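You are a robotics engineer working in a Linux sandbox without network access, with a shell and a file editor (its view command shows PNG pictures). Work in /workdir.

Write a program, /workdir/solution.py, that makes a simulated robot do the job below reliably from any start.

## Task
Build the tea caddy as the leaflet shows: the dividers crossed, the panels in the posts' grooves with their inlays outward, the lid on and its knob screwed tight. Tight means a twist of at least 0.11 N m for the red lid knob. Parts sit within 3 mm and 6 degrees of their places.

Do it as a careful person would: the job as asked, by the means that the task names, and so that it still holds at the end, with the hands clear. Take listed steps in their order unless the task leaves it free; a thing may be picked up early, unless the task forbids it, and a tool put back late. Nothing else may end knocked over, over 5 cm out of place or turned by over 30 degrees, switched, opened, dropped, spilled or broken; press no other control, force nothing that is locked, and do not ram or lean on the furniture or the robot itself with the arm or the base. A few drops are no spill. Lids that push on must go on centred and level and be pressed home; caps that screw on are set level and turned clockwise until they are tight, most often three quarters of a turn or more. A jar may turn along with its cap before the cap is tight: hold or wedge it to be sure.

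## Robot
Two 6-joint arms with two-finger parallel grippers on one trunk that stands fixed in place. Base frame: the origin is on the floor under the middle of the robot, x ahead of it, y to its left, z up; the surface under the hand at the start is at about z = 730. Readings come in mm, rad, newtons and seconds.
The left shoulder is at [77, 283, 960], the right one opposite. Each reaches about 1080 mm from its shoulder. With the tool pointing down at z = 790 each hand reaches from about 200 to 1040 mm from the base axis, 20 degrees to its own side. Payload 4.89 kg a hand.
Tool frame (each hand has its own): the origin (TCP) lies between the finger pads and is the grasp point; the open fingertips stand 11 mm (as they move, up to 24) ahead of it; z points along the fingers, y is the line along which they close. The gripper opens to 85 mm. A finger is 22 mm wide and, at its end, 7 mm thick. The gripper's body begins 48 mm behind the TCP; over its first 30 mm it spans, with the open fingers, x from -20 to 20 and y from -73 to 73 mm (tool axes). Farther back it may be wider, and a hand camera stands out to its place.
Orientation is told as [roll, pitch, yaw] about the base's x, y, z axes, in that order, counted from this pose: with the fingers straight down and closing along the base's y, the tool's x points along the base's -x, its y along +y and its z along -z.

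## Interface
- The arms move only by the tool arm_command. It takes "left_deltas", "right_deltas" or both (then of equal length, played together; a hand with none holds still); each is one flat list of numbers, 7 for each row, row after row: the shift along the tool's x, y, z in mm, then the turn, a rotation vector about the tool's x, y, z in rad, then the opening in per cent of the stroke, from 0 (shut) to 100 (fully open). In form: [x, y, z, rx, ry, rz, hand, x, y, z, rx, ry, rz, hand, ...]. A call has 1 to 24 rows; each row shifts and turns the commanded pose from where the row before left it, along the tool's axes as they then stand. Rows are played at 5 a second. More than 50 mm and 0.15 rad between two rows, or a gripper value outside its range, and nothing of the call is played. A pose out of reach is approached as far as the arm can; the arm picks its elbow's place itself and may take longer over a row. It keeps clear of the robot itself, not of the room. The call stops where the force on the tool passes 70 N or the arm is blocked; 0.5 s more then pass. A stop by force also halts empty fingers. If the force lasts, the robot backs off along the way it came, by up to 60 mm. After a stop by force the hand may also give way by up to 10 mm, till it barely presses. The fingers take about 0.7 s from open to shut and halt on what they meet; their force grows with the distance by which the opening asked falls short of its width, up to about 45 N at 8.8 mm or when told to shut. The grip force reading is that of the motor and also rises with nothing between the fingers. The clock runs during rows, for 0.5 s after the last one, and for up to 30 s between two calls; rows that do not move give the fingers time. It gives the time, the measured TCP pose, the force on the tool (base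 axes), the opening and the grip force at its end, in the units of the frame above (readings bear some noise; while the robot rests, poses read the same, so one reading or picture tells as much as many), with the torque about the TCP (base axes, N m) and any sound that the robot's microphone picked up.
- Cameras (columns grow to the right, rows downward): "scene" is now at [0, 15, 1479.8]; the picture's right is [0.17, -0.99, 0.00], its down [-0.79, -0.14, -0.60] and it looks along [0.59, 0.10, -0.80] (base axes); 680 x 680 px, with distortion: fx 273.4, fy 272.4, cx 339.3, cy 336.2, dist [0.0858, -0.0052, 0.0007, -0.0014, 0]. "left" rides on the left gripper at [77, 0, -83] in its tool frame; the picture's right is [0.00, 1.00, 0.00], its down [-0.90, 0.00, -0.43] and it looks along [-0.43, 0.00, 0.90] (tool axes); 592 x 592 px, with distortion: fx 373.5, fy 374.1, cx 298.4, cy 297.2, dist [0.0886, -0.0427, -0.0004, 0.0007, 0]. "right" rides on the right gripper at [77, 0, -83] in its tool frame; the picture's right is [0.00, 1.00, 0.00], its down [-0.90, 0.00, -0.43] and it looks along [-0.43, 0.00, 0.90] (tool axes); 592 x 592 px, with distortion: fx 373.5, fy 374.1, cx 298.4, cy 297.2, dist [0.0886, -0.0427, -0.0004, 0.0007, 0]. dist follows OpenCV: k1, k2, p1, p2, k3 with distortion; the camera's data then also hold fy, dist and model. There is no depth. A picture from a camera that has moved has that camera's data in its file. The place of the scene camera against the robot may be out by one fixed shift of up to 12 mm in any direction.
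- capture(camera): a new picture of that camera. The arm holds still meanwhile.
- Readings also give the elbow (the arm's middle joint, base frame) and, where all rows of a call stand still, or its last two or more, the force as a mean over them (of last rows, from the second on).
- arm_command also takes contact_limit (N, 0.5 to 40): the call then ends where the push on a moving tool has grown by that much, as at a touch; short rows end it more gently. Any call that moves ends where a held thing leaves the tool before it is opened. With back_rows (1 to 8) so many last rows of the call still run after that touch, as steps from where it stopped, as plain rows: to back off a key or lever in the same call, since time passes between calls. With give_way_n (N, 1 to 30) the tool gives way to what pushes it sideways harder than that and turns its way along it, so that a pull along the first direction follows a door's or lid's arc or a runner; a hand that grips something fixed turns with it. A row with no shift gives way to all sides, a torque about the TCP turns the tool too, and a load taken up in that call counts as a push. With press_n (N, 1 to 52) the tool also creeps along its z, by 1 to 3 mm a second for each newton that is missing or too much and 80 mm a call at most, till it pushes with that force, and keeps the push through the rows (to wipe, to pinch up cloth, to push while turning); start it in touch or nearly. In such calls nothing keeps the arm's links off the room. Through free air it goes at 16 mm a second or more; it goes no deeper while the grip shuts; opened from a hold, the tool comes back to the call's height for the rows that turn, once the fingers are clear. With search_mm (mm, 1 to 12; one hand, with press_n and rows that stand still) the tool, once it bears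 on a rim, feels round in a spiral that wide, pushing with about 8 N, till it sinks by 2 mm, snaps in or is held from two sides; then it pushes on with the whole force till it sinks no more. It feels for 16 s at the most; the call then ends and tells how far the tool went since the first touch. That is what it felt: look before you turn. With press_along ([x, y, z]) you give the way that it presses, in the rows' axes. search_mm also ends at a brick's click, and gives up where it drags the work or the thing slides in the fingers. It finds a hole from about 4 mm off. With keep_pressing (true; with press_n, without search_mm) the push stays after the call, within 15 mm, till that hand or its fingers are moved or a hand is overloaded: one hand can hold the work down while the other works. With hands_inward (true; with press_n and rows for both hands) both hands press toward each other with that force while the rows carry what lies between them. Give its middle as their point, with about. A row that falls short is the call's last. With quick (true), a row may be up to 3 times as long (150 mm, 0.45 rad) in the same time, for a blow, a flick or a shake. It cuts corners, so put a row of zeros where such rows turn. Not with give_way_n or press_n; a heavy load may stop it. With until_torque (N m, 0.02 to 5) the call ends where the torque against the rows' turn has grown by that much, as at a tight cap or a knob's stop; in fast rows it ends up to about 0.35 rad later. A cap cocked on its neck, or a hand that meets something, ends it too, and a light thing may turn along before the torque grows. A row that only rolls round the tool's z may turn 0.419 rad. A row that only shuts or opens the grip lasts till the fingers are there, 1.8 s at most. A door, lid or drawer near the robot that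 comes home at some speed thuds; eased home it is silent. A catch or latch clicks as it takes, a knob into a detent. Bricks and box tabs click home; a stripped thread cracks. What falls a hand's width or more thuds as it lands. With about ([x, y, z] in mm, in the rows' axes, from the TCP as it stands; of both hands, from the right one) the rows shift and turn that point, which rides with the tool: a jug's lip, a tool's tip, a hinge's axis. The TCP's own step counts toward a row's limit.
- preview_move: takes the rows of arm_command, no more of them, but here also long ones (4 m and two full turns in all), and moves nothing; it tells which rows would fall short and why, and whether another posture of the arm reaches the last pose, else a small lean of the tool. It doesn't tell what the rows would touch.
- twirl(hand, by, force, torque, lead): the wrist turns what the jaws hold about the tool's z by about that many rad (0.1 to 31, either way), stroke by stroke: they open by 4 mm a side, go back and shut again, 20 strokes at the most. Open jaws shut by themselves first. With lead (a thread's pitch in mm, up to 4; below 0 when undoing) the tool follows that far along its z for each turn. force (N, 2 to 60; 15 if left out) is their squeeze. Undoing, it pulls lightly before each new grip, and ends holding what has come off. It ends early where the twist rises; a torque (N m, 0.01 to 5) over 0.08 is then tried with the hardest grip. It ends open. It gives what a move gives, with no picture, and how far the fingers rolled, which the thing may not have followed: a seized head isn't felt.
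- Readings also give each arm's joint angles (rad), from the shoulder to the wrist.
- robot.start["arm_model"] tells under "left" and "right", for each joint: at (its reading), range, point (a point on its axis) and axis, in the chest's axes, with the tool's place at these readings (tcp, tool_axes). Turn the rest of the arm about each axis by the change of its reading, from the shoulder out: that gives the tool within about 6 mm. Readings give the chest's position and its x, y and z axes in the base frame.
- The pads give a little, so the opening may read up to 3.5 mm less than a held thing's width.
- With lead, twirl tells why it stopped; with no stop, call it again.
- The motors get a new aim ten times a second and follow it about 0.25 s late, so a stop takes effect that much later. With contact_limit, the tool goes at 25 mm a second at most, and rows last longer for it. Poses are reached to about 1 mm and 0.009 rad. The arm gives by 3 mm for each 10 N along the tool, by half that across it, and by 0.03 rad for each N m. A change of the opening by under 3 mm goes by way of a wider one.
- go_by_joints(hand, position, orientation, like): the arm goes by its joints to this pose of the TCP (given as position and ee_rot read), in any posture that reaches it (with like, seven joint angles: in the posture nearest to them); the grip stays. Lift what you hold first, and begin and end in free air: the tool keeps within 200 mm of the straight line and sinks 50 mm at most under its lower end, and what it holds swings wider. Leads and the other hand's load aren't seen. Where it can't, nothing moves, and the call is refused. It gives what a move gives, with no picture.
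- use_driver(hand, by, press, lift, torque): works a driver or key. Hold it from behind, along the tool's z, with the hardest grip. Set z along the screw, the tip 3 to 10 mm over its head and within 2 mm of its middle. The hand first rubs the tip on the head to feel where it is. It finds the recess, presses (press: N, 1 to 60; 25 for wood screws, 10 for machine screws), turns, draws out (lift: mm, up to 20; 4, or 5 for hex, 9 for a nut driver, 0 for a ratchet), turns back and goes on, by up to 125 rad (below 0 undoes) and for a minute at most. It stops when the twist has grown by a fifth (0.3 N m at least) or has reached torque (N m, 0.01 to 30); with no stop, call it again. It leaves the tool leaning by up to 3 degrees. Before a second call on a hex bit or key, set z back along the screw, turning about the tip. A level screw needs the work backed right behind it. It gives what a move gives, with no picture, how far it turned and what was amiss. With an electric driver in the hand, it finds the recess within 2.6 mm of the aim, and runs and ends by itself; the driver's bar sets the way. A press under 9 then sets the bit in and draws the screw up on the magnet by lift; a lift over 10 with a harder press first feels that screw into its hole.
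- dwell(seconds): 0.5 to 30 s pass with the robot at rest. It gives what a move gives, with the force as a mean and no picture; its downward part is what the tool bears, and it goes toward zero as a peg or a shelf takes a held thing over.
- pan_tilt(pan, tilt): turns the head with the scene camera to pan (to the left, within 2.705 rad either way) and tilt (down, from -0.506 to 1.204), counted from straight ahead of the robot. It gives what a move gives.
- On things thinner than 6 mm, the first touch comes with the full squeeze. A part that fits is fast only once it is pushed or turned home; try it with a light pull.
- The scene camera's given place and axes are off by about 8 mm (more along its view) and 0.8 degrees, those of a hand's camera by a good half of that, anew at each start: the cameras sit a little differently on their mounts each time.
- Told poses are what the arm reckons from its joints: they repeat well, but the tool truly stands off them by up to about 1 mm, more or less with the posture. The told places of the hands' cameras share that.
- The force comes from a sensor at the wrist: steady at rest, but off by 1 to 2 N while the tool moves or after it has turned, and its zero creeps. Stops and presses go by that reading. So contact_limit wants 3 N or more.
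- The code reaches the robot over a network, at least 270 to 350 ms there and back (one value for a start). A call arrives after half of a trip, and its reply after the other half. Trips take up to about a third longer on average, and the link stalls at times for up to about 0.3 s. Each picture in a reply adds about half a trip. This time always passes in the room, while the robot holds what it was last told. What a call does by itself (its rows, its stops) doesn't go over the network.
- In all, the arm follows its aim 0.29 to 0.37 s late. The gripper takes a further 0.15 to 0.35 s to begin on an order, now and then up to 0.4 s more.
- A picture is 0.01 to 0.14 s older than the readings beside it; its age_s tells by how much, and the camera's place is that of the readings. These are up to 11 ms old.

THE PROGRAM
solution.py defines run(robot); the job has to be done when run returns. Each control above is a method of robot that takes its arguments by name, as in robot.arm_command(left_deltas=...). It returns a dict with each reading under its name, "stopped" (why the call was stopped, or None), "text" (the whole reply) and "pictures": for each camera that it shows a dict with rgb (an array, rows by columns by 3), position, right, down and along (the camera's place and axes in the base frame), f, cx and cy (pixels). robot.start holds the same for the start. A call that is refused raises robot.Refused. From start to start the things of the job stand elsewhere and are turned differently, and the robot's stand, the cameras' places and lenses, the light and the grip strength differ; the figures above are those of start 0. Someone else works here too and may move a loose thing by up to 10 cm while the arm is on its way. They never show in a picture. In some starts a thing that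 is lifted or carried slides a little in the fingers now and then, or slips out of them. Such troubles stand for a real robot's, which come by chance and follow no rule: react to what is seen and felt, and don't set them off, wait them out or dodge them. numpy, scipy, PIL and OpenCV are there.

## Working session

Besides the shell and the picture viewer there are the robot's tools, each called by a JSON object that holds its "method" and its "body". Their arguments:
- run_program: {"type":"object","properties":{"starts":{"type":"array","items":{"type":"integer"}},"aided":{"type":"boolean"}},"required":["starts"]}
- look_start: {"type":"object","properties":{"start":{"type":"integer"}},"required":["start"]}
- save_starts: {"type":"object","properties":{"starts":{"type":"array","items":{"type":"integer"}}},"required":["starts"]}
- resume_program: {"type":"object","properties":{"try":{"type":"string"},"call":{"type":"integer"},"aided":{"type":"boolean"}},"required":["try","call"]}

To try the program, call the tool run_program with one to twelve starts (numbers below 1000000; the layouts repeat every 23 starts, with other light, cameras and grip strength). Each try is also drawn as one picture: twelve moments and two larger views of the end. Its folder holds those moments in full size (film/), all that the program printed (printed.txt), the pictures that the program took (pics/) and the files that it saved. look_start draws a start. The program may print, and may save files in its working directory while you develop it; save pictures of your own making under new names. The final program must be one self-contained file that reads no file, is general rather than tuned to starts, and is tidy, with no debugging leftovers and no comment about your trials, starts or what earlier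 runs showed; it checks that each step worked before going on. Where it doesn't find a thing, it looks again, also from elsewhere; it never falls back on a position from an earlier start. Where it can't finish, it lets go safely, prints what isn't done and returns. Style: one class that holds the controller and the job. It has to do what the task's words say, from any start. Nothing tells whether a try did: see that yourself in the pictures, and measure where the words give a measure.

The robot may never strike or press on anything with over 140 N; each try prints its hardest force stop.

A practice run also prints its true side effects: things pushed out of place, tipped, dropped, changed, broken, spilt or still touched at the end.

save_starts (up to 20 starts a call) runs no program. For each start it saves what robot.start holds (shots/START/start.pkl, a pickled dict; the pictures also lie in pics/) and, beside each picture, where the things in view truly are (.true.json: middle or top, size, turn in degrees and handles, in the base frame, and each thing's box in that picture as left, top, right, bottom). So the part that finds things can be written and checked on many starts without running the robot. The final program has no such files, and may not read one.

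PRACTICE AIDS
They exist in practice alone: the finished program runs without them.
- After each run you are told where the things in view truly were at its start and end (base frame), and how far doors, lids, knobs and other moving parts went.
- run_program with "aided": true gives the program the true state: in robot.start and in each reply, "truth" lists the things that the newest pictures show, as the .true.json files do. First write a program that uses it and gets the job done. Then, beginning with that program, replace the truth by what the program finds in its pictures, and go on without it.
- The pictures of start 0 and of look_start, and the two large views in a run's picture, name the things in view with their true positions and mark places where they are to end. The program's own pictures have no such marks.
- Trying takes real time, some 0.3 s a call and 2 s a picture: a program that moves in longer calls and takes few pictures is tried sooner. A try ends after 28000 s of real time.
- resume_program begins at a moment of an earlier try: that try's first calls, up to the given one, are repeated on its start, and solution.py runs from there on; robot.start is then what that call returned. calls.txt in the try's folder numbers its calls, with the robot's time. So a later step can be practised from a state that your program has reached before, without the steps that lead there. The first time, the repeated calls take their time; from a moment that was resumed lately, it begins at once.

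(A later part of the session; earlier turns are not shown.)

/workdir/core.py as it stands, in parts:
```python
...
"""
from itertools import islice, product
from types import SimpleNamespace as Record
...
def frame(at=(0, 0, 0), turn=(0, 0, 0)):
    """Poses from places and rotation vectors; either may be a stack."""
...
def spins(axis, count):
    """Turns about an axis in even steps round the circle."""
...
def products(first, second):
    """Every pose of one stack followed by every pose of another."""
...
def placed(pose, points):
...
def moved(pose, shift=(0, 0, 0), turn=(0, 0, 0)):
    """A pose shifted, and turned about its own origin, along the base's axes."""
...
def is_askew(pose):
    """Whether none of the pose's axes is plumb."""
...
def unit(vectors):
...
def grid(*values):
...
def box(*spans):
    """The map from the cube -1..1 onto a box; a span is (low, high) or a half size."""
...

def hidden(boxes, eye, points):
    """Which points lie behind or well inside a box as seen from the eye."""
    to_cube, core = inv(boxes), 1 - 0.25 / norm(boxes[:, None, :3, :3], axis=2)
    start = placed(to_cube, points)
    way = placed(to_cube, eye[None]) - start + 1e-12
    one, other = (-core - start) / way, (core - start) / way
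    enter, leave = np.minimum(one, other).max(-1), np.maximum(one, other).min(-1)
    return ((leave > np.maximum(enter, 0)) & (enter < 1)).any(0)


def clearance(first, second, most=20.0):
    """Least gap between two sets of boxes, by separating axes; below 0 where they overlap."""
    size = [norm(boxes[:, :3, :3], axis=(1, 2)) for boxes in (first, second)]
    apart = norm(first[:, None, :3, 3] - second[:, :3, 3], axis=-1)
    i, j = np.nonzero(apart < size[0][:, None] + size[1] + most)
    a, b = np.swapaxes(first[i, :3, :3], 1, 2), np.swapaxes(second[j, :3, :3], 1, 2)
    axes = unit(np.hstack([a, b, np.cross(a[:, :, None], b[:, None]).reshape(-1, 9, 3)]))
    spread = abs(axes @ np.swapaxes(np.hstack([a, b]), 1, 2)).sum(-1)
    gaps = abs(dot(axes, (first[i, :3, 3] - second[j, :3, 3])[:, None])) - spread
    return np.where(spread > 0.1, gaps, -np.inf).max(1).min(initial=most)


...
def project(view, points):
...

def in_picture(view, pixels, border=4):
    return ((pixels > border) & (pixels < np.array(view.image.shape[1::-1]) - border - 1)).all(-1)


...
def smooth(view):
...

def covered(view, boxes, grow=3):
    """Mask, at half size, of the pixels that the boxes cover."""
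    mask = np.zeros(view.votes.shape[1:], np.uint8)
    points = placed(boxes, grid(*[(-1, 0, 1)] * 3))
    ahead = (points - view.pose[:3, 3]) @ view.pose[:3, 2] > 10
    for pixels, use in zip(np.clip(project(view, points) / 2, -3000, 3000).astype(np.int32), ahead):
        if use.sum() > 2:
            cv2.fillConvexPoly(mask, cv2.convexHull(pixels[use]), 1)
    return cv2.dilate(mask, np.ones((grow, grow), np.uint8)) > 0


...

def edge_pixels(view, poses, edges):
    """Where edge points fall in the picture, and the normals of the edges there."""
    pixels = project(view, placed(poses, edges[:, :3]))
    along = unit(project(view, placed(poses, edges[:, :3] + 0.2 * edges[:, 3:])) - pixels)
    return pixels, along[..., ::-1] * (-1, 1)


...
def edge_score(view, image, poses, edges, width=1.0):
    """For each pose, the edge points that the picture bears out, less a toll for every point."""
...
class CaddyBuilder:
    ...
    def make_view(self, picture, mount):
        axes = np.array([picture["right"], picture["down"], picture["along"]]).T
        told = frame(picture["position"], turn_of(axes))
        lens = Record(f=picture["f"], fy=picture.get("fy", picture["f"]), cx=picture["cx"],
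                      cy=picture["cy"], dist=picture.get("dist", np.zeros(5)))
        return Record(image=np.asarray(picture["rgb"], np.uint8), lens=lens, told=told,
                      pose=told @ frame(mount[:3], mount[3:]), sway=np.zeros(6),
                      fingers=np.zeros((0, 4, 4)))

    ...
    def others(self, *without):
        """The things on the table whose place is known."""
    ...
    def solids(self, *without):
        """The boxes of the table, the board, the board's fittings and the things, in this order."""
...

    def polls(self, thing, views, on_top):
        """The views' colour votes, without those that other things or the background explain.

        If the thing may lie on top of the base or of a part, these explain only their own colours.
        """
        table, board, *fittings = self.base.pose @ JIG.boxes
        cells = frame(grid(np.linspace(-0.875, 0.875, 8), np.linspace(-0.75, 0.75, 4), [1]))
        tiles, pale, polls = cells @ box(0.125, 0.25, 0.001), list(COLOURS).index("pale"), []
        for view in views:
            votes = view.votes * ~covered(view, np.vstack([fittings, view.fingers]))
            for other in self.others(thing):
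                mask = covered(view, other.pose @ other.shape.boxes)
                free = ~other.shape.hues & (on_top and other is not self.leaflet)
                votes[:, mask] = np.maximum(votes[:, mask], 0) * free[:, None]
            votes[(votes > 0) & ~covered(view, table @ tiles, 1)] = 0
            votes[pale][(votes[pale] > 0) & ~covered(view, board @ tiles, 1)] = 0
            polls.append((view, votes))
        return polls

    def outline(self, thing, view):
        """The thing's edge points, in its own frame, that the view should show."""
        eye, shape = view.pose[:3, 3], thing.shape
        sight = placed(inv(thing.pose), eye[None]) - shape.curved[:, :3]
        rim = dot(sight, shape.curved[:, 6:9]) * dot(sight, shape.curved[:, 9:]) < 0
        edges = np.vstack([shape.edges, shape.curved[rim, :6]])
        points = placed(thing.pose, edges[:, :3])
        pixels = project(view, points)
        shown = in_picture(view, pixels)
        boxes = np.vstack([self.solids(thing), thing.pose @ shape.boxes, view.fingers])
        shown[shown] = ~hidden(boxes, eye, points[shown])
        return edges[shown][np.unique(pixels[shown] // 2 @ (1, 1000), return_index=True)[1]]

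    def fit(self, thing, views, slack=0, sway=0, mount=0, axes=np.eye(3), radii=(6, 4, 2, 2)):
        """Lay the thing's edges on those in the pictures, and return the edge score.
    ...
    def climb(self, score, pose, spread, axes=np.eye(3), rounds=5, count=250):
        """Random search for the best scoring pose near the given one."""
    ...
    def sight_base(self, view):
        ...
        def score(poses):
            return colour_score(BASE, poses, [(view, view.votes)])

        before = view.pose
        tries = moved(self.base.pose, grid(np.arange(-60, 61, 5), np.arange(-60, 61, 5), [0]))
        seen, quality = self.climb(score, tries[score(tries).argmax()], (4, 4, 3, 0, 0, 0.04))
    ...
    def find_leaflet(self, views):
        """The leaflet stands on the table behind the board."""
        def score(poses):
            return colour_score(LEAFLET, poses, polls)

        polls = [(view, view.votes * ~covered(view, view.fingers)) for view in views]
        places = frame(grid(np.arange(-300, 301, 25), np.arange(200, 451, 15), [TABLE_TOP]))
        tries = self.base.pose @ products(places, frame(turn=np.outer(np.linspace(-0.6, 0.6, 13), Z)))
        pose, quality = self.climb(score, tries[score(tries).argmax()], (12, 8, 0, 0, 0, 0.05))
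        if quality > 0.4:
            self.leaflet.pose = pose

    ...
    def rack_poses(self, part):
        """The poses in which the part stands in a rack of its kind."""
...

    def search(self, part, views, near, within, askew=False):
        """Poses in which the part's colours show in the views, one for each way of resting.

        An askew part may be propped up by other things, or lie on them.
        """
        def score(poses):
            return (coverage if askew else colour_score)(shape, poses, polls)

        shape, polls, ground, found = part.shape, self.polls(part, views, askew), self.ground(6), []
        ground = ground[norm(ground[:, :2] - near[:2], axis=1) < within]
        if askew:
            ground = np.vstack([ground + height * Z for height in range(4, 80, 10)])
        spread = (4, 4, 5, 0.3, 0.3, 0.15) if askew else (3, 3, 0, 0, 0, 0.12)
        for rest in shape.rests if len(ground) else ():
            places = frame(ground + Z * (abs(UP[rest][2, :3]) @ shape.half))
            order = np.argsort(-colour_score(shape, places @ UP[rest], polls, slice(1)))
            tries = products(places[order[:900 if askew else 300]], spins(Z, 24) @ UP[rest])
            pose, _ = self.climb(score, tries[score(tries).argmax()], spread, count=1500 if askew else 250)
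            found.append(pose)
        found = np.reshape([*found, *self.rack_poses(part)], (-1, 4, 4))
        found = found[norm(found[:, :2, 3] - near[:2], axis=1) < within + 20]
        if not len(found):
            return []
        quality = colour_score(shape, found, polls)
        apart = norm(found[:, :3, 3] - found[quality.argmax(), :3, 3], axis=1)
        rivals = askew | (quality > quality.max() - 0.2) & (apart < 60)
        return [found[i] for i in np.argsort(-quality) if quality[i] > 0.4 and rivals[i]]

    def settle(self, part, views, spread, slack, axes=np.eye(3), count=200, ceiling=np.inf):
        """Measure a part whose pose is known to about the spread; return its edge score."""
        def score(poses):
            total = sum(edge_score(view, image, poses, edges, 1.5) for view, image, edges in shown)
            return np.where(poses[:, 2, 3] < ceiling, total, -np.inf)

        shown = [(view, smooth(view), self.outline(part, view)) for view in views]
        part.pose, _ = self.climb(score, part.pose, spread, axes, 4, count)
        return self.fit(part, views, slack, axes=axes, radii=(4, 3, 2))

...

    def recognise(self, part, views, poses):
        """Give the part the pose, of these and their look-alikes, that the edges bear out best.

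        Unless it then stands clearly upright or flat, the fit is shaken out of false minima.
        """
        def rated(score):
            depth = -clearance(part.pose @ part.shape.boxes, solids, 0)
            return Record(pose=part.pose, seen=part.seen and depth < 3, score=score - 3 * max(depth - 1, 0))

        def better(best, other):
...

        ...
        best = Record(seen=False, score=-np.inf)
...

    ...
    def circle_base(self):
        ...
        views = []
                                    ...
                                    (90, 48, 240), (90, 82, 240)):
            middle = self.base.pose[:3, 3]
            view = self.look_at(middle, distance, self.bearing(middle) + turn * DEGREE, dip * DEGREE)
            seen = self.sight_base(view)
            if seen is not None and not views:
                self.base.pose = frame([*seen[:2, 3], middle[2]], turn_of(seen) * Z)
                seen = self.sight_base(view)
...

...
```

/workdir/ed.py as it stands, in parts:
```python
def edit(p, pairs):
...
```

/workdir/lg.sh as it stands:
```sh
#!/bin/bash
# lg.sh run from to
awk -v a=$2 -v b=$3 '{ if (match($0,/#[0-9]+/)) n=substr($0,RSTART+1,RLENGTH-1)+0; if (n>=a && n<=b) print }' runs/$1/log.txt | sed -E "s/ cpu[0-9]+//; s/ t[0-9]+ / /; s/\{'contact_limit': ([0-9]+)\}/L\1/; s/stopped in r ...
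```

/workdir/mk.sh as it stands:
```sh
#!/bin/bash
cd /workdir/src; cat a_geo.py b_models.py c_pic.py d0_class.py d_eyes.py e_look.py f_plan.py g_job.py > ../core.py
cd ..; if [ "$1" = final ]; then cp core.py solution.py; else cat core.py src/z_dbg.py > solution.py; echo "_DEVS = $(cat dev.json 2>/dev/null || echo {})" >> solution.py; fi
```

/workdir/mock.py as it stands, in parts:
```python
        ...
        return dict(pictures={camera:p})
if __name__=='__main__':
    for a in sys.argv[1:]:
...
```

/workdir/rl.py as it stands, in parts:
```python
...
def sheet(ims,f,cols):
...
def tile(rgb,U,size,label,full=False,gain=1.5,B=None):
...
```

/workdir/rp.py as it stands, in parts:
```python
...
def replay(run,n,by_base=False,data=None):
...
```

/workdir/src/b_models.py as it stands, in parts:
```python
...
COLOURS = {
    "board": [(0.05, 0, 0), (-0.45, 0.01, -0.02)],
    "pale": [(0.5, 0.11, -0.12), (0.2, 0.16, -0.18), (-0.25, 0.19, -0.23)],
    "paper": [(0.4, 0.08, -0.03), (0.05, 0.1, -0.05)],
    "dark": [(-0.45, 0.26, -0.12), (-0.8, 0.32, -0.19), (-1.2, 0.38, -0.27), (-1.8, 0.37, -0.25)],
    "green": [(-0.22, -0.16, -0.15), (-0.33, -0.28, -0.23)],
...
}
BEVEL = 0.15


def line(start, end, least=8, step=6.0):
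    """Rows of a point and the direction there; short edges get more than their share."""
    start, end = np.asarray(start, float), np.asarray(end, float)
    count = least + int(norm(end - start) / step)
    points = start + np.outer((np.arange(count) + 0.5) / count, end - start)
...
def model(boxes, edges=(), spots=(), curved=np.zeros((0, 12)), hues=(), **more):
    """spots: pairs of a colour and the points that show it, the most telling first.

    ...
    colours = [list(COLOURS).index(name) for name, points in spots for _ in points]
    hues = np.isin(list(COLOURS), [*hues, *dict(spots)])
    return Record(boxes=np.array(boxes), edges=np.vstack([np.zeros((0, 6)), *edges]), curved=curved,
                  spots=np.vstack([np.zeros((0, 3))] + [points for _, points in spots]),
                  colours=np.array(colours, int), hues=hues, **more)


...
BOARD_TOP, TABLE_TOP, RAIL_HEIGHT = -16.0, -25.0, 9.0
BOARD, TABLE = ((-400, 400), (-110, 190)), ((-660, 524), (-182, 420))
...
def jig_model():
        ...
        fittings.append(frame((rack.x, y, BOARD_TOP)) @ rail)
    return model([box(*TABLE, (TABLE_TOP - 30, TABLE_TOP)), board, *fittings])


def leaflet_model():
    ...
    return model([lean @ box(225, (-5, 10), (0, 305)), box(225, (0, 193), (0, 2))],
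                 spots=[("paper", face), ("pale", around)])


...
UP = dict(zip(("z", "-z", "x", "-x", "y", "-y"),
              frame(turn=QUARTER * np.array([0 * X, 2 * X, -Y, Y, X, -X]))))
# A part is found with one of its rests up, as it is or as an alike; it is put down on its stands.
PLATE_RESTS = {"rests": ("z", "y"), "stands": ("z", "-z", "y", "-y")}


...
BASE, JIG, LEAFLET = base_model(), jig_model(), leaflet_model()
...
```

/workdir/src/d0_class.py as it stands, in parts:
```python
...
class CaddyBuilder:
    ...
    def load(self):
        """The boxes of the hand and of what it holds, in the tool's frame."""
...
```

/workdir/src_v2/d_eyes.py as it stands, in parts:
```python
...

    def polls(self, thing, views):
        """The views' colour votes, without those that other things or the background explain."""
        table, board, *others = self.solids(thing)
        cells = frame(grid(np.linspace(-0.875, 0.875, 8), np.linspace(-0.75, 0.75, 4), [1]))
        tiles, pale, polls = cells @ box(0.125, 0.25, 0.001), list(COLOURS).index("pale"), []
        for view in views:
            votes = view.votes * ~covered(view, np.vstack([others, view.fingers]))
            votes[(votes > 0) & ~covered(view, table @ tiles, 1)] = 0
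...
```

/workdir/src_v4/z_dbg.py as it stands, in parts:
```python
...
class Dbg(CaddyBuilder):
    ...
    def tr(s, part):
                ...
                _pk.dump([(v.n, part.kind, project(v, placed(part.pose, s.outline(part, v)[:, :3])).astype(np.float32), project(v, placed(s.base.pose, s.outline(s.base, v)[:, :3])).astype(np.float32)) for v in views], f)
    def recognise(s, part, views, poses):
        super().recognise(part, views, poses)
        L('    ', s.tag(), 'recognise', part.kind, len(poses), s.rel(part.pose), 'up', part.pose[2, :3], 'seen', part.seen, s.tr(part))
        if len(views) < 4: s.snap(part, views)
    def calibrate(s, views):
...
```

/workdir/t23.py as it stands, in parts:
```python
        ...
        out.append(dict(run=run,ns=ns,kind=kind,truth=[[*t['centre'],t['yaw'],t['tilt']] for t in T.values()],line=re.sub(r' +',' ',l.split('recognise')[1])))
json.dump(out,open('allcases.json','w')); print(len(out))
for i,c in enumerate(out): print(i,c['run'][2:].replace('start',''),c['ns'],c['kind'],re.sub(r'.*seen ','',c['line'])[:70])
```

View /workdir/m1.png

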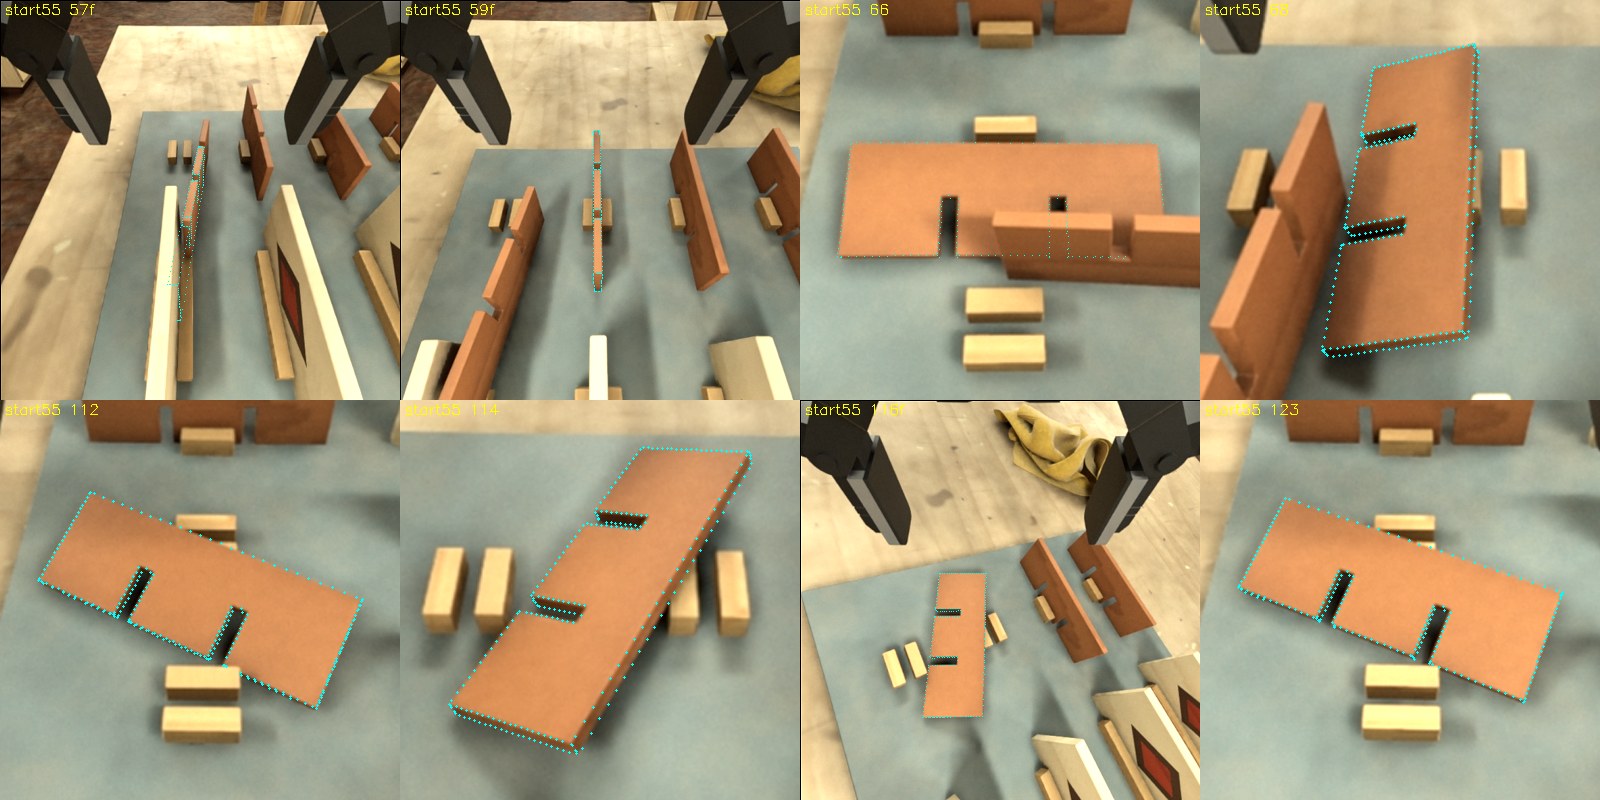

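```bash
cd /workdir; ./lg.sh 016_start53 374 486 200; python3 rl.py 400 4 016_start53:374,376,382,385,391,395,455,463
```

```text
 #374 recognise panel 3 [-63.81 -128.73 -16.18] [99.22 7.4 9.] up [0.03 0.99 -0.16] seen True TRUTH d [0.6 -0.6 1.] yaw -170.0 tilt 99
 #374 pick panel [-184.96 70.98 11.98] [-0.06 0.13 -0.02] final w 7.0 tcp [0. 0. 35.] lean 0>0 roll 8>-1 reach 729>562
 #376 track panel [-0.3 0.09 -0.2] [0.02 -0.09 -0.] seen True n 103 q 0.42 TRUTH d [0.8 -0.5 0.9] yaw -180.0 tilt 0
 #378 play 7 L7 F [0.2, 0.0, 0.1] gap 21.1 tool [0.21 0.8 -0.2] [-0. 0. -0.]
 #379 gap 6.7
 #382 sway [0.12 0.17 -0.5 0. -0.09 0.62]
 #382 track panel [-0.04 0.03 -0.02] [0.09 0.18 0.] seen True n 90 q 0.48 TRUTH d [0.8 -0.8 1.1] yaw -180.0 tilt 0
 #383 align 1 [-0.31 0.41 74.62] [-0.47 0.43 0.15] foot [-0.52 0.18] aim [0. 0.]
 #384 play 3 L7 F [-0.3, 1.3, 0.3] gap 6.7 held [-0.08 0.71 61.81] [-0.47 0.37 0.15]
 #385 sway [0.06 0.31 -0.42 0.11 -0.01 0.49]
 #385 track panel [-0.03 0.01 -0.02] [0.04 0.17 -0.02] seen True n 91 q 0.48 TRUTH d [0.9 -0.7 1.3] yaw -180.0 tilt 0
 #386 align 1 [0.09 -0.14 57.72] [0.03 -0.38 0.13] foot [0.27 -0.13] aim [0. 0.]
 #387 play 24 L5 F [0.0, 0.0, 0.4] gap 6.7 held [0.52 -0.84 2.32] [0.03 -0.27 0.13]
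 #388 play 7 L5 F [-0.4, 0.6, 0.6] TOUCH7 held [0.44 -0.84 0.22] [0.03 0.02 0.13]
 #388 seated [0.44 -0.84 0.22] [0.03 0.02 0.13]
 #392 sway [0.12 0.31 -0.33 -0.01 -0.27 0.15]
 #392 track panel [0.58 -0.55 -0.02] [-0.01 -0.19 -0.06] seen True n 70 q 0.57 TRUTH d [0.2 -0.7 1.1] yaw -180.0 tilt 0
 #392 check [0.58 -0.55 -0.02] [-0.01 -0.19 -0.06] True
#392 == 10 a panel
 #392 pick panel [-185.08 2.93 11.96] [-0.46 0.19 0.01] final w 7.0 tcp [0. 0. 35.] lean 1>0 roll 4>95 reach 733>492
 #394 track panel [-0.08 0.02 -0.21] [0.15 -0.15 0.01] seen True n 101 q 0.42 TRUTH d [0.8 -0.4 0.9] yaw -180.0 tilt 0
 #396 play 7 L7 F [0.0, 0.5, 0.7] gap 21.5 tool [-0. -0.1 -0.] [0. 0. -0.]
 #397 gap 7.0
 #400 sway [-0.13 0.11 -0.26 -0.8 0.43 -0.67]
 #400 track panel [-0.19 0.01 0.01] [-0.04 0.01 -0.03] seen True n 92 q 0.50 TRUTH d [0.9 -0.8 0.8] yaw -90.0 tilt 0
 #401 align 1 [0.37 -0.52 74.8] [0.26 -0.52 0.15] foot [0.62 -0.4] aim [0. 0.]
 #402 play 3 L7 F [-0.7, -0.7, 0.5] gap 6.7 held [0.47 -0.92 62.3] [0.26 -0.52 0.15]
 #403 sway [0.06 0.3 -0.23 -0.05 -0.03 -0.2]
 #403 track panel [-0.16 0.02 -0.] [-0.03 0.07 -0.03] seen True n 92 q 0.50 TRUTH d [0.9 -0.2 1.1] yaw -90.0 tilt 0
 #407 align 4 [0.22 -0.33 58.77] [0.06 0.6 0.07] foot [-0.07 -0.3] aim [0. 0.]
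 #409 play 25 L5 F [0.1, -0.3, -0.4] gap 6.7 held [-0.08 -0.53 1.27] [0.06 0.6 0.07]
 #410 play 6 L5 F [-0.3, 0.0, 0.8] TOUCH6 held [-0.28 -0.06 -0.03] [0.18 0.6 0.07]
 #410 seated [-0.28 -0.06 -0.03] [0.18 0.6 0.07]
 #414 sway [-0.24 0.41 -0.62 -0.99 0.4 0.29]
 #414 track panel [0.05 -0.25 0.04] [-0.2 -0.2 0.06] seen True n 85 q 0.55 TRUTH d [0.4 -0.2 1.2] yaw -90.0 tilt 0
 #414 check [0.05 -0.25 0.04] [-0.2 -0.2 0.06] True
#414 == 11 a panel
 #414 pick panel [-63.81 -128.73 -16.18] [99.22 7.4 9.] REST [180. 118. -12.5] [89.44 -11.72 -11.72] w 56.0 tcp [-25. 19. 0.] lean 10>0 roll 0>5 reach 674>380
 #416 track panel [-0.14 -0.22 -0.34] [0.01 -0.03 0.09] seen True n 102 q 0.50 TRUTH d [0.8 -0.9 0.8] yaw -170.0 tilt 99
 #418 play 18 L7 F [0.5, 0.3, 0.2] gap 70.3 tool [0.46 0.25 -0.84] [0. 0. 0.]
 #419 gap 55.9
 #422 play 28 L7 F [0.1, -0.4, 1.6] TOUCH24 held [-0.15 -0.81 1.] [0.07 0. -0.02]
 #429 recognise panel 4 [179.88 117.27 -12.88] [89.64 -11.85 -11.54] up [0. 1. -0.] seen True TRUTH d [0.6 -0.3 1.3] yaw 165.0 tilt 90
 #429 pick panel [179.88 117.27 -12.88] [89.64 -11.85 -11.54] REST [-185. 139. 38.5] [-127.28 0. 127.28] w 56.0 tcp [-14. 20. -0.] lean 45>45 roll 3>-90 reach 572>736
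 #431 track panel [0.46 -0.27 0.02] [-0. -0.02 -0.08] seen True n 90 q 0.51 TRUTH d [0.2 -0.1 1.] yaw 165.0 tilt 90
 #433 play 16 L7 F [0.4, -0.6, 1.1] gap 69.9 tool [0.4 -0.12 -0.88] [-0. 0. 0.]
 #434 gap 55.9
 #437 track panel [2.81 -4.5 -0.23] [-0.04 -0.13 -3.94] seen True SHIFT n 88 q 0.40 TRUTH d [0.6 -3.1 0.4] yaw -87.0 tilt 90
 #438 align 1 [-88.45 0.61 0.98] [0.31 0.59 -0.4] foot [-88.74 0.77] aim [0. 0.]
 #439 play 15 L7 F [-0.4, 0.1, -0.4] gap 55.9 held [-14.85 0.21 1.68] [0.31 0.59 -0.4]
 #440 track panel [-0.12 0.32 0.06] [-0.02 -0.03 0.04] seen True n 88 q 0.44 TRUTH d [0.1 -2. 0.4] yaw -152.0 tilt 91
 #443 align 3 [-11.14 0.11 0.38] [0.12 0.37 -0.02] foot [-11.32 0.17] aim [0. 0.]
 #444 play 9 L5 F [0.2, 0.1, 0.9] TOUCH6 held [-9.54 0.01 0.69] [0.15 0.28 -0.02]
 #446 track panel [-0.15 0.2 0.06] [-0.02 -0.03 -0.08] seen True n 88 q 0.44 TRUTH d [0.2 -2.5 1.4] yaw -178.0 tilt 91
 #449 align 3 [-11.54 0.39 -0.17] [0.17 -0.09 -0.13] foot [-11.5 0.47] aim [-0.09 0.08]
 #450 play 9 L5 F [0.3, 0.0, 1.4] TOUCH6 held [-9.59 0.35 -0.02] [0.28 -0.09 -0.24]
 #452 track panel [-0.15 0.23 0.05] [-0.02 -0.03 0.03] seen True n 88 q 0.44 TRUTH d [0. -2.6 0.9] yaw 144.0 tilt 90
 #456 align 4 [-11.1 -0.6 0.5] [0.22 0.34 0.28] foot [-11.27 -0.49] aim [0.02 -0.2]
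 #457 play 9 L5 F [-0.6, 0.0, -0.4] TOUCH6 held [-9.2 -0.4 0.66] [0.14 0.26 0.28]
 #458 MISHAP Mishap('the panel slipped out of the fingers')
 #463 recognise panel 5 [-188.77 201.93 -12.8] [60.46 -74.83 -62.15] up [0.19 0.98 0.] seen True TRUTH d [1.2 -1.4 0.3] yaw 89.0 tilt 90
 #467 recognise panel 4 [-188.16 201.59 -11.85] [61.12 -75.07 -62.32] up [0.18 0.98 -0.01] seen True TRUTH d [0.6 -1.1 1.3] yaw 89.0 tilt 90
 #471 recognise panel 5 [-188.5 201.67 -12.33] [60.97 -74.92 -62.59] up [0.18 0.98 -0.] seen True TRUTH d [0.9 -1.1 0.8] yaw 89.0 tilt 90
 #471 pick panel [-188.5 201.67 -12.33] [60.97 -74.92 -62.59] REST [-185. 3. 38.5] [-0. -90. 0.] w 56.0 tcp [39. 14. 0.] lean 35>45 roll -85>-68 reach 735>738
 #473 track panel [-0.43 0.3 -0.04] [-0.07 -0.01 -0.07] seen True n 120 q 0.43 TRUTH d [0.8 -1.6 1.] yaw 89.0 tilt 90
 #475 play 16 L7 F [0.1, -0.7, 0.5] gap 69.9 tool [0. -0.42 -0.85] [-0. 0. 0.]
 #476 gap 55.9
 #479 track panel [-0.77 0.46 -0.11] [0.01 0.05 -0.17] seen True n 103 q 0.40 TRUTH d [-0. -1. 0.8] yaw 178.0 tilt 89
 #480 align 1 [88.89 0.55 0.16] [-0.25 -0.19 0.17] foot [88.98 0.43] aim [0. 0.]
 #481 play 16 L7 F [-0.1, -0.5, -0.3] gap 0.0 stopped in row 10 (right hand): the held thing left the tool; the comm tool [25.53 -0.45 -25.09] [0.11 0.06 -0.]
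 #481 MISHAP Mishap('the panel slipped out of the fingers')
 #485 recognise panel 2 [-191.68 -20.54 40.37] [15.52 24.89 2.5] up [-0.41 0.27 0.87] seen False TRUTH d [31.4 9.1 -6.5] yaw 151.0 tilt 66Traceback (most recent call last):
  File "/workdir/rl.py", line 36, in <module>
    k=int(n.rstrip('f')); U,B=F.get(k,(None,None)); ims.append(tile(pic(C[k])['rgb'],U,size,run[4:]+' '+n,n[-1]=='f',B=B))
                                                                    ~~~^^^^^^
  File "/workdir/rl.py", line 16, in pic
    def pic(c): return list(c[2]['pictures'].values())[0]
                       ~~~~~~~~~~~~~~~~~~~~~~~~~~~~~~~^^^
IndexError: list index out of range
```

View /workdir/m1.png

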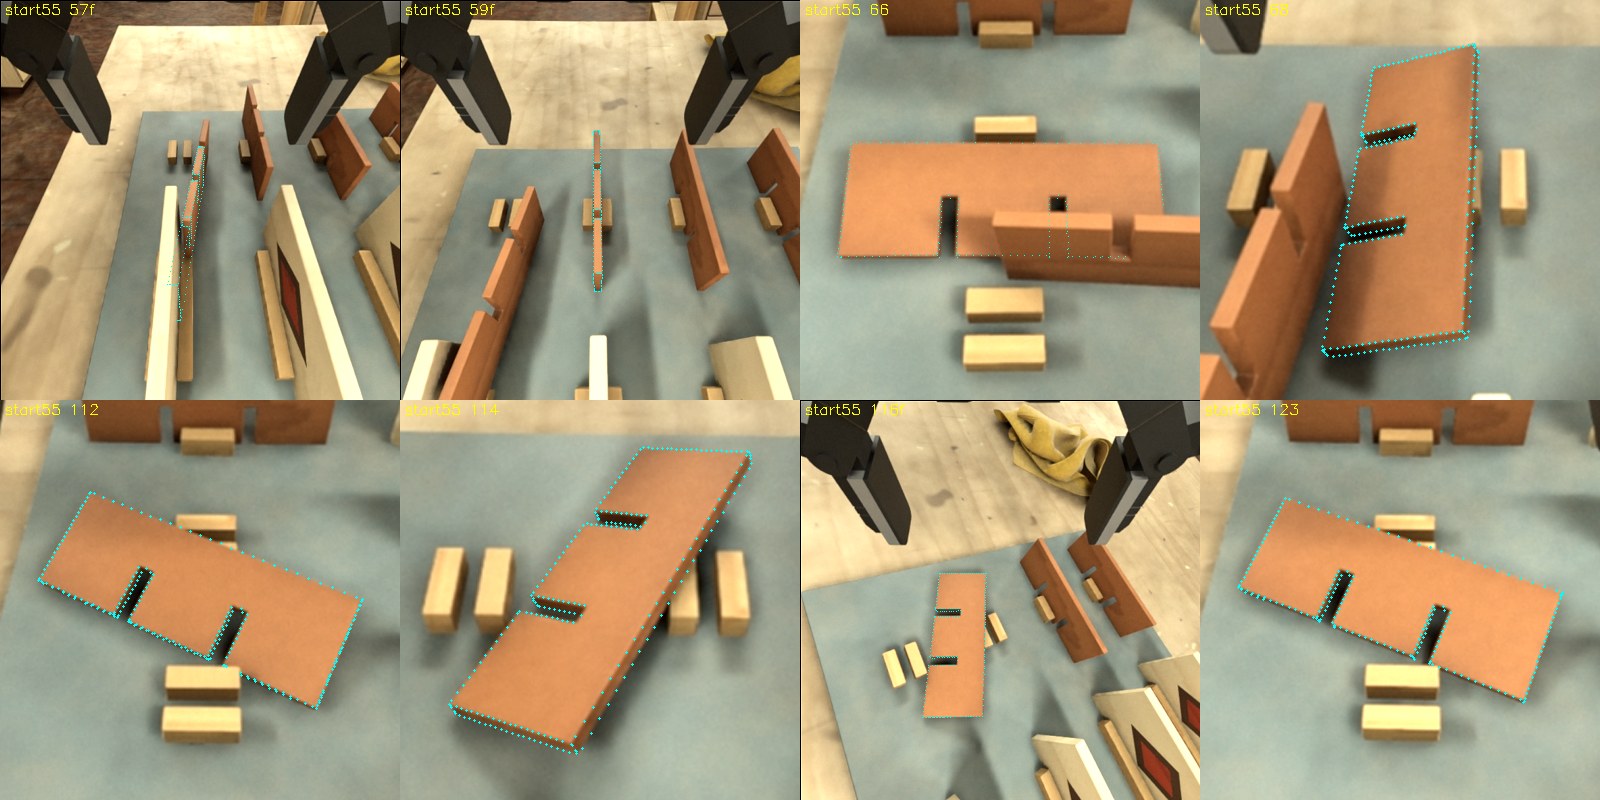

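```bash
cd /workdir; cp core.py core_old.py; python3 - <<'E'
from ed import edit
edit('a_geo.py',[
(("def hidden(boxes","def clearance("),'''def crossing(start, way, half=1):
    """After how many ways a ray enters a box round the origin; infinite if it never does."""
    one, other = (-half - start) / (way + 1e-12), (half - start) / (way + 1e-12)
    enter, leave = np.minimum(one, other).max(0), np.maximum(one, other).min(0)
    return np.where(leave > np.maximum(enter, 0), enter, np.inf)


def hidden(boxes, eye, points):
    """Which points lie behind or well inside a box as seen from the eye."""
    to_cube, core = inv(boxes), 1 - 0.25 / norm(boxes[:, None, :3, :3], axis=2)
    start = placed(to_cube, points)
    return (crossing(start.T, (placed(to_cube, eye[None]) - start).T, core.T) < 1).any(1)


''')])
edit('b_models.py',[
("""    hues = np.isin(list(COLOURS), [*hues, *dict(spots)])
    return Record(boxes=np.array(boxes), edges=np.vstack([np.zeros((0, 6)), *edges]), curved=curved,
                  spots=np.vstack([np.zeros((0, 3))] + [points for _, points in spots]),
                  colours=np.array(colours, int), hues=hues, **more)
""","""    return Record(boxes=np.array(boxes), edges=np.vstack([np.zeros((0, 6)), *edges]), curved=curved,
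                  spots=np.vstack([np.zeros((0, 3))] + [points for _, points in spots]),
                  colours=np.array(colours, int), hues=palette(*hues, *dict(spots)), **more)
"""),
("""BEVEL = 0.15

""",'''BEVEL = 0.15


def palette(*names):
    return np.isin(list(COLOURS), names)

'''),
("""    return model([box(*TABLE, (TABLE_TOP - 30, TABLE_TOP)), board, *fittings])
""","""    hues = [palette("pale"), palette("board")] + [palette("pale", "orange", "dark")] * len(fittings)
    return Record(boxes=np.array([box(*TABLE, (TABLE_TOP - 30, TABLE_TOP)), board, *fittings]), hues=hues)
"""),
("""spots=[("paper", face), ("pale", around)])""","""spots=[("paper", face), ("pale", around)], hues=COLOURS)"""),
("""PLATE_RESTS = {"rests": ("z", "y"), "stands": ("z", "-z", "y", "-y")}
""","""PLATE_RESTS = {"rests": ("z", "y"), "stands": tuple(UP)}
# The attitudes of a part that is propped up by other things, short of its half turns.
ATTITUDES = products(products(spins(Z, 24), spins(Y, 12)[:4]), spins(Z, 12)[:6])
"""),
])
edit('c_pic.py',[
(("def covered(view","def edge_pixels("),'''@lru_cache
def sight_lines(size, f, fy, cx, cy, dist):
    """The rays of each second pixel, in the camera's frame."""
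    pixels = 2 * grid(*map(range, size))[:, None, ::-1]
    flat = cv2.undistortPoints(pixels, np.array([[f, 0, cx], [0, fy, cy], [0, 0, 1]]), np.array(dist))
    return np.float32([*flat[:, 0].T, np.ones(len(flat))]).reshape(3, *size)


def render(view, boxes):
    """For each second pixel: the depth of the nearest box, and its number or -1."""
    size = view.votes.shape[1:]
    rays, points = sight_lines(size, **vars(view.lens)), placed(boxes, grid(*[(-1, 0, 1)] * 3))
    depth, number = np.full(size, 1e4, np.float32), np.full(size, -1)
    ahead, pixels = depth_of(view, points) > 5, project(view, points)[..., ::-1] / 2
    for i in np.flatnonzero(ahead.any(1)):
        window = np.s_[:, :]
        if ahead[i].all():
            ends = np.clip([pixels[i].min(0) - 1, pixels[i].max(0) + 3], 0, size).astype(int)
            window = tuple(map(slice, *ends))
        to_cube = np.float32(inv(boxes[i]) @ view.pose)
        found = crossing(to_cube[:3, 3, None, None], np.tensordot(to_cube[:3, :3], rays[:, *window], 1))
        nearer = found < depth[window]
        depth[window][nearer], number[window][nearer] = found[nearer], i
    return depth, number


def poll(view, boxes, hues=None):
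    """A view's colour votes and the depth of the boxes in it, which hide what lies behind them.

    Where hues gives each box's colours, no vote counts for these, nor any beside the boxes.
    """
    depth, number = render(view, boxes)
    patch, votes = np.ones((3, 3), np.uint8), view.votes
    if hues is not None:
        explained = np.vstack([hues, palette(*COLOURS)]).astype(np.uint8)[number]
        votes = np.where(np.moveaxis(cv2.dilate(explained, patch), -1, 0) & (votes > 0), 0, votes)
    return Record(view=view, votes=votes, depth=cv2.erode(depth, patch))


def cast_votes(shape, poses, poll, spots=slice(None)):
    """The votes for the shape's spots at each pose."""
    points = placed(poses, shape.spots[spots])
    pixels = project(poll.view, points)
    rows, columns = np.clip(pixels[..., ::-1] / 2 + 0.5, 0, np.array(poll.depth.shape) - 1).astype(int).T
    shown = in_picture(poll.view, pixels) & (depth_of(poll.view, points) < poll.depth[rows, columns].T + 4)
    return poll.votes[shape.colours[spots], rows.T, columns.T] * np.float32(shown)


def colour_score(shape, poses, polls, spots=slice(None)):
    """How well the polls show the shape at each pose: 1 at best."""
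    cast = np.array([cast_votes(shape, poses, poll, spots) for poll in polls])
    return cast.sum((0, 2)) / (abs(cast).sum((0, 2)) + 0.4 * cast.shape[2])


def coverage(shape, poses, polls):
    """How much of the pictures the shape's colours explain at each pose."""
    total = 0
    for poll in polls:
        sight = ((poll.view.pose[:3, 3] - poses[:, None, :3, 3]) @ poses[:, :3, :3])[:, 0]
        total = total + abs(unit(sight)) @ (1 / shape.half) * cast_votes(shape, poses, poll).mean(1)
    return total / np.sum(1 / shape.half)


'''),
("""def in_picture(""","""def depth_of(view, points):
    return (points - view.pose[:3, 3]) @ view.pose[:3, 2]


def in_picture("""),
])
edit('a_geo.py',[("from itertools import","from functools import lru_cache\nfrom itertools import")])
edit('d0_class.py',[('dist=picture.get("dist", np.zeros(5)))','dist=tuple(picture.get("dist", np.zeros(5))))')])
edit('d_eyes.py',[
(("    def polls(self","    def outline("),'''    def polls(self, thing, views):
        """The views' colour votes, without those that the other things explain."""
        hues = JIG.hues + [other.shape.hues for other in self.others(thing) for _ in other.shape.boxes]
        return [poll(view, np.vstack([self.solids(thing), view.fingers]),
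                     hues + [palette(*COLOURS)] * len(view.fingers)) for view in views]

'''),
("""            return colour_score(BASE, poses, [(view, view.votes)])

        before = view.pose
""","""            return colour_score(BASE, poses, polls)

        before, polls = view.pose, [poll(view, view.fingers)]
"""),
("polls = [(view, view.votes * ~covered(view, view.fingers)) for view in views]","polls = [poll(view, view.fingers) for view in views]"),
(("    def search(self","    def settle("),'''    def search(self, part, polls, near, within):
        """Poses in which the part's colours show, one for each way of resting on level ground."""
        def score(poses):
            return colour_score(shape, poses, polls)

        shape, ground, found = part.shape, self.ground(6), []
        ground = ground[norm(ground[:, :2] - near[:2], axis=1) < within]
        for rest in shape.rests if len(ground) else ():
            places = frame(ground + Z * (abs(UP[rest][2, :3]) @ shape.half))
            order = np.argsort(-colour_score(shape, places @ UP[rest], polls, slice(1)))
            tries = products(places[order[:300]], spins(Z, 24) @ UP[rest])
            found.append(self.climb(score, tries[score(tries).argmax()], (3, 3, 0, 0, 0, 0.12))[0])
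        found = np.reshape([*found, *self.rack_poses(part)], (-1, 4, 4))
        found = found[norm(found[:, :2, 3] - near[:2], axis=1) < within + 20]
        if not len(found):
            return []
        quality = score(found)
        apart = norm(found[:, :3, 3] - found[quality.argmax(), :3, 3], axis=1)
        rivals = (quality > max(quality.max() - 0.2, 0.4)) & (apart < 60)
        return [found[i] for i in np.argsort(-quality) if rivals[i]]

    def search_askew(self, part, polls, near, within):
        """Poses in which the part's colours show if it leans or lies on other things."""
        def score(poses):
            return coverage(shape, poses, polls)

        shape, ground, found = part.shape, self.ground(6), []
        ground = ground[norm(ground[:, :2] - near[:2], axis=1) < within]
        places = frame(np.vstack([ground + height * Z for height in range(3, 90, 7)]))
        votes = colour_score(shape, places, polls, slice(1))
        places = places[np.argsort(-votes)[:min(np.sum(votes > 0), 1500)]]
        for _ in range(4 * bool(len(places))):
            tries = self.random.choice(places, 25000) @ self.random.choice(ATTITUDES, 25000)
            pose, _ = self.climb(score, tries[score(tries).argmax()], (5, 5, 5, 0.2, 0.2, 0.15), count=1500)
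            if colour_score(shape, pose[None], polls)[0] > 0.25:
                found.append(pose)
        return found

'''),
(("    def recognise(self",None),'''    def recognise(self, part, polls, poses):
        """Give the part the pose, of these and their look-alikes, that edges and colours bear out best.

        Unless it then stands clearly upright or flat, the fit is shaken out of false minima.
        """
        def rated(score):
            depth = -clearance(part.pose @ part.shape.boxes, solids, 0)
            colour = colour_score(part.shape, part.pose[None], polls)[0]
            score += 60 * coverage(part.shape, part.pose[None], polls)[0] - 3 * max(depth - 1, 0)
            return Record(pose=part.pose, seen=part.seen and depth < 3 and colour > 0.1, score=score)

        def better(best, other):
            return other if (other.seen, other.score) > (best.seen, best.score) else best

        part.pose, solids, swing = poses[0], self.solids(part, self.leaflet), 3 / part.shape.half.max()
        polls = sorted(polls, key=lambda poll: -len(self.outline(part, poll.view)))[:4]
        views, best = [poll.view for poll in polls], Record(seen=False, score=-np.inf)
        for part.pose in products(poses, part.shape.alike):
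            spread = (1.5, 1.5, 0, 0, 0, 3 / part.shape.half[0])
            if is_askew(part.pose):
                spread = (2, 2, 2, 0.1, 0.1, swing)
            best = better(best, rated(self.settle(part, views, spread, (3, 3, 2, 0.06, 0.06, 0.2))))
        for shake in np.linspace(2, 0.5, 40) if is_askew(best.pose) or not best.seen else ():
            alike = part.shape.alike[self.random.integers(len(part.shape.alike))]
            shift, turn = self.random.normal(size=(2, 3)) * shake
            part.pose = moved(best.pose, 2.5 * shift, 1.5 * swing * turn) @ alike
            self.fit(part, views, (10, 10, 10, 0.3, 0.3, 0.3), radii=(10, 7, 5, 3))
            best = better(best, rated(self.fit(part, views, (3, 3, 3, 0.1, 0.1, 0.1), radii=(3, 2))))
        part.pose, part.seen = best.pose, best.seen

    def identify(self, part, views, within):
        """Find the part in the views, within a distance from where it was."""
        known, polls = part.pose, self.polls(part, views)
        poses = self.search(part, polls, known[:3, 3], within)
        if part is self.astray:
            poses += self.search_askew(part, polls, known[:3, 3], within)
        self.recognise(part, polls, poses + [known])
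'''),
])
edit('e_look.py',[
("""            middle = self.base.pose[:3, 3]
            poses = self.search(part, views, middle, np.inf) or self.search(part, views, middle, 300, True)
            if poses:
                self.recognise(part, views, poses)
""","""            middle, polls = self.base.pose[:3, 3], self.polls(part, views)
            poses = self.search(part, polls, middle, np.inf) or self.search_askew(part, polls, middle, 450)
            if poses:
                self.recognise(part, polls, poses)
""")])
edit('z_dbg.py',[("""    def recognise(s, part, views, poses):
        super().recognise(part, views, poses)
""","""    def recognise(s, part, polls, poses):
        super().recognise(part, polls, poses); views = [p.view for p in polls]
        V = sorted(views, key=lambda v: -len(s.outline(part, v)))[:4]; n = sum(len(s.outline(part, v)) for v in V); q = sum(edge_score(v, smooth(v), part.pose[None], s.outline(part, v))[0] for v in V) / max(n, 1)
"""),("'seen', part.seen, s.tr(part))\n        if len(views) < 4","'seen', part.seen, 'q %.2f c %.2f' % (q, colour_score(part.shape, part.pose[None], polls)[0]), s.tr(part))\n        if len(views) < 7")])
E
./mk.sh; python3 --version
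cat > t20.py <<'E'
"""benchmark of find on real pictures: python3 t20.py [seeds] [case numbers]"""
from rp import *
from core import *
import time, json
CASES=[tuple(c) for c in json.load(open('cases.json'))]
def setup(run,ns,kind):
    D=load(run,set(ns)); b,_=replay(run,ns[-1],False,D); views=[]; truth=[]
    for n in ns:
        b2,v=replay(run,n,False,D); views.append(v); truth+=b2.truth or []
    return b,views,truth
def astray(b,kind,v):
    def off(p):
        if p.pose is None: return 1e4
        d=p.pose[:3,3]-v.pose[:3,3]; return norm(np.cross(d,v.pose[:3,2]))
    return min([p for p in b.parts if p.kind==kind and not p.step],key=off)
def stats(b,p,views):
    O=[b.outline(p,v) for v in views]; n=sum(map(len,O)); q=sum(edge_score(v,smooth(v),p.pose[None],o)[0] for v,o in zip(views,O))/max(n,1)
    P=b.polls(p,views); return 'n%d q%.2f c%.2f v%.2f'%(n,q,colour_score(p.shape,p.pose[None],P)[0],coverage(p.shape,p.pose[None],P)[0])
if __name__=='__main__':
    seeds=int(sys.argv[1]) if len(sys.argv)>1 else 3; ims=[]
    for i,(run,ns,kind,at,within) in enumerate(CASES):
        if len(sys.argv)>2 and str(i) not in sys.argv[2:]: continue
        b,views,truth=setup(run,ns,kind); at=np.array(at,float); p=astray(b,kind,views[-1]); known=p.pose; b.astray=p; out=[]; t=time.time()
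        for seed in range(seeds):
            b.random=np.random.default_rng(seed); p.pose=known
            b.identify(p,views,within)
            e=norm(p.pose[:3,3]-at); out.append('%s%.1f'%('' if p.seen else '!',e))
        print(i,run[2:].replace('start',''),ns,kind,'guess off %.0f:'%norm((known[:3,3]-at)[:2]),' '.join(out),stats(b,p,views),'%.1fs'%((time.time()-t)/seeds),flush=True)
        for v in views[-2:]: ims.append(tile(v.image,project(v,placed(p.pose,b.outline(p,v)[:,:3])),266,'%d #%d'%(i,v.n),gain=1.2))
    sheet(ims,'m1.png',6)
E
python3 - <<'E'
import json,numpy as np
A=json.load(open('/workdir/allcases.json'))
for i in (2,3,30,31,32,34,38,39,40,41,44,47,51,54,57,61,65,68,71,72,73,74,75,76,80,84,85,87,88,96,97,98,100,101,145):
    c=A[i]; print(i,c['run'],c['ns'],c['kind'],[list(map(round,t)) for t in c['truth']])
E
```

```text
Python 3.13.15
2 013_start27 [361, 363] panel [[781, 152, 783, 45, 0], [696, 237, 783, -135, 0], [696, 152, 783, -45, 0], [553, 4, 767, 152, 0]]
3 013_start27 [365, 367] panel [[781, 152, 783, 45, 0], [696, 237, 783, -135, 0], [696, 152, 783, -45, 0], [553, 4, 767, 152, 0]]
30 016_start50 [43, 45] divider [[855, 354, 759, -135, 0], [971, 422, 759, -135, 0], [1019, 374, 759, -135, 180], [1067, 326, 759, -135, 180]]
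31 016_start50 [47, 49] divider [[855, 354, 759, -135, 0], [971, 422, 759, -135, 0], [1019, 374, 759, -135, 180], [1067, 326, 759, -135, 180]]
32 016_start50 [51, 53] divider [[855, 354, 759, -135, 0], [971, 422, 759, -135, 0], [1019, 374, 759, -135, 180], [1067, 326, 759, -135, 180]]
34 016_start50 [318, 320] panel [[804, 242, 791, -136, 31], [872, 323, 767, -135, 0], [920, 275, 767, -135, 0], [968, 227, 767, -135, 0]]
38 016_start50 [458, 460] lid [[698, 58, 788, 45, 33]]
39 016_start50 [462, 464] lid [[698, 58, 788, 45, 33]]
40 016_start50 [466, 468] lid [[698, 58, 788, 45, 33]]
41 016_start50 [470, 472] lid [[698, 58, 788, 45, 33]]
44 016_start50 [525, 527] knob [[608, 64, 754, -169, 0]]
47 016_start51 [81, 83] divider [[752, 181, 775, -135, 0], [726, 208, 775, -135, 0], [562, -107, 756, -127, 90], [1067, 326, 759, -135, 180]]
51 016_start51 [346, 348] post [[739, 279, 778, -135, 0], [654, 195, 778, -45, 0], [780, 108, 762, 51, 113], [490, 64, 772, 122, 0]]
54 016_start51 [476, 478] panel [[782, 152, 783, 45, 0], [697, 237, 783, -135, 0], [626, 71, 767, 45, 180], [968, 227, 767, -135, 0]]
57 016_start51 [583, 585] knob [[707, 169, 835, -92, 0]]
61 016_start53 [232, 234] post [[930, -575, 763, 127, 0], [799, -207, 763, -49, 0], [538, -277, 772, -88, 180], [770, -275, 778, 180, 0]]
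65 016_start53 [364, 366] panel [[774, -206, 739, -170, 99], [895, -338, 767, -180, 0], [895, -406, 767, -180, 0], [710, -395, 783, 0, 0]]
68 016_start53 [461, 463] panel [[898, -536, 743, 89, 90], [650, -335, 783, -90, 0], [710, -274, 783, -180, 0], [710, -395, 783, 0, 0]]
71 016_start53 [483, 485] panel [[895, -316, 795, 91, 89], [650, -335, 783, -90, 0], [710, -274, 783, -180, 0], [710, -395, 783, 0, 0], [871, -324, 803, 151, 66]]
72 016_start53 [488, 490] panel [[872, -325, 803, 152, 67], [650, -335, 783, -90, 0], [710, -274, 783, -180, 0], [710, -395, 783, 0, 0]]
73 016_start53 [492, 494] panel [[872, -325, 803, 152, 67], [650, -335, 783, -90, 0], [710, -274, 783, -180, 0], [710, -395, 783, 0, 0]]
74 016_start53 [496, 498] panel [[872, -325, 803, 152, 67], [650, -335, 783, -90, 0], [710, -274, 783, -180, 0], [710, -395, 783, 0, 0], [896, -332, 793, 90, 90]]
75 016_start53 [500, 502] panel [[896, -332, 793, 90, 90], [650, -335, 783, -90, 0], [710, -274, 783, -180, 0], [710, -395, 783, 0, 0]]
76 016_start53 [504, 506] panel [[896, -332, 793, 90, 90], [650, -335, 783, -90, 0], [710, -274, 783, -180, 0], [710, -395, 783, 0, 0]]
80 016_start53 [617, 619] knob [[706, -5, 15, 6, 74]]
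84 016_start55 [43, 45] divider [[896, 420, 764, -143, 6], [971, 422, 759, -135, 0], [1019, 374, 759, -135, 180], [1067, 326, 759, -135, 180]]
85 016_start55 [47, 49] divider [[896, 420, 764, -143, 6], [971, 422, 759, -135, 0], [1019, 374, 759, -135, 180], [1067, 326, 759, -135, 180]]
87 016_start55 [55, 57] divider [[896, 420, 764, -143, 6], [971, 422, 759, -135, 0], [1019, 374, 759, -135, 180], [1067, 326, 759, -135, 180]]
88 016_start55 [66, 68] divider [[895, 422, 764, -140, 6], [954, 440, 747, -136, 108], [1019, 374, 759, -135, 180], [1067, 326, 759, -135, 180]]
96 016_start57 [80, 82] divider [[892, -367, 757, -160, 29], [710, -353, 775, -180, 0], [1035, -406, 759, -180, 180], [1035, -474, 759, -180, 180]]
97 016_start57 [84, 86] divider [[892, -367, 757, -160, 29], [710, -353, 775, -180, 0], [1035, -406, 759, -180, 180], [1035, -474, 759, -180, 180]]
98 016_start57 [88, 90] divider [[892, -367, 757, -160, 29], [710, -353, 775, -180, 0], [1035, -406, 759, -180, 180], [1035, -474, 759, -180, 180]]
100 016_start58 [43, 45] divider [[820, 283, 772, -136, 4], [971, 422, 759, -135, 0], [1019, 374, 759, -135, 180], [1067, 326, 759, -135, 180]]
101 016_start58 [47, 49] divider [[820, 283, 772, -136, 4], [971, 422, 759, -135, 0], [1019, 374, 759, -135, 180], [1067, 326, 759, -135, 180]]
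145 016_start58 [596, 599] knob [[511, 69, 754, -129, 0]]Traceback (most recent call last):
  File "<stdin>", line 119, in <module>
  File "/workdir/ed.py", line 7, in edit
    assert s.count(a)==1,(p,a,s.count(a)); s=s.replace(a,b)
           ^^^^^^^^^^^^^
AssertionError: ('/workdir/src/d0_class.py', 'dist=picture.get("dist", np.zeros(5)))', 0)
```

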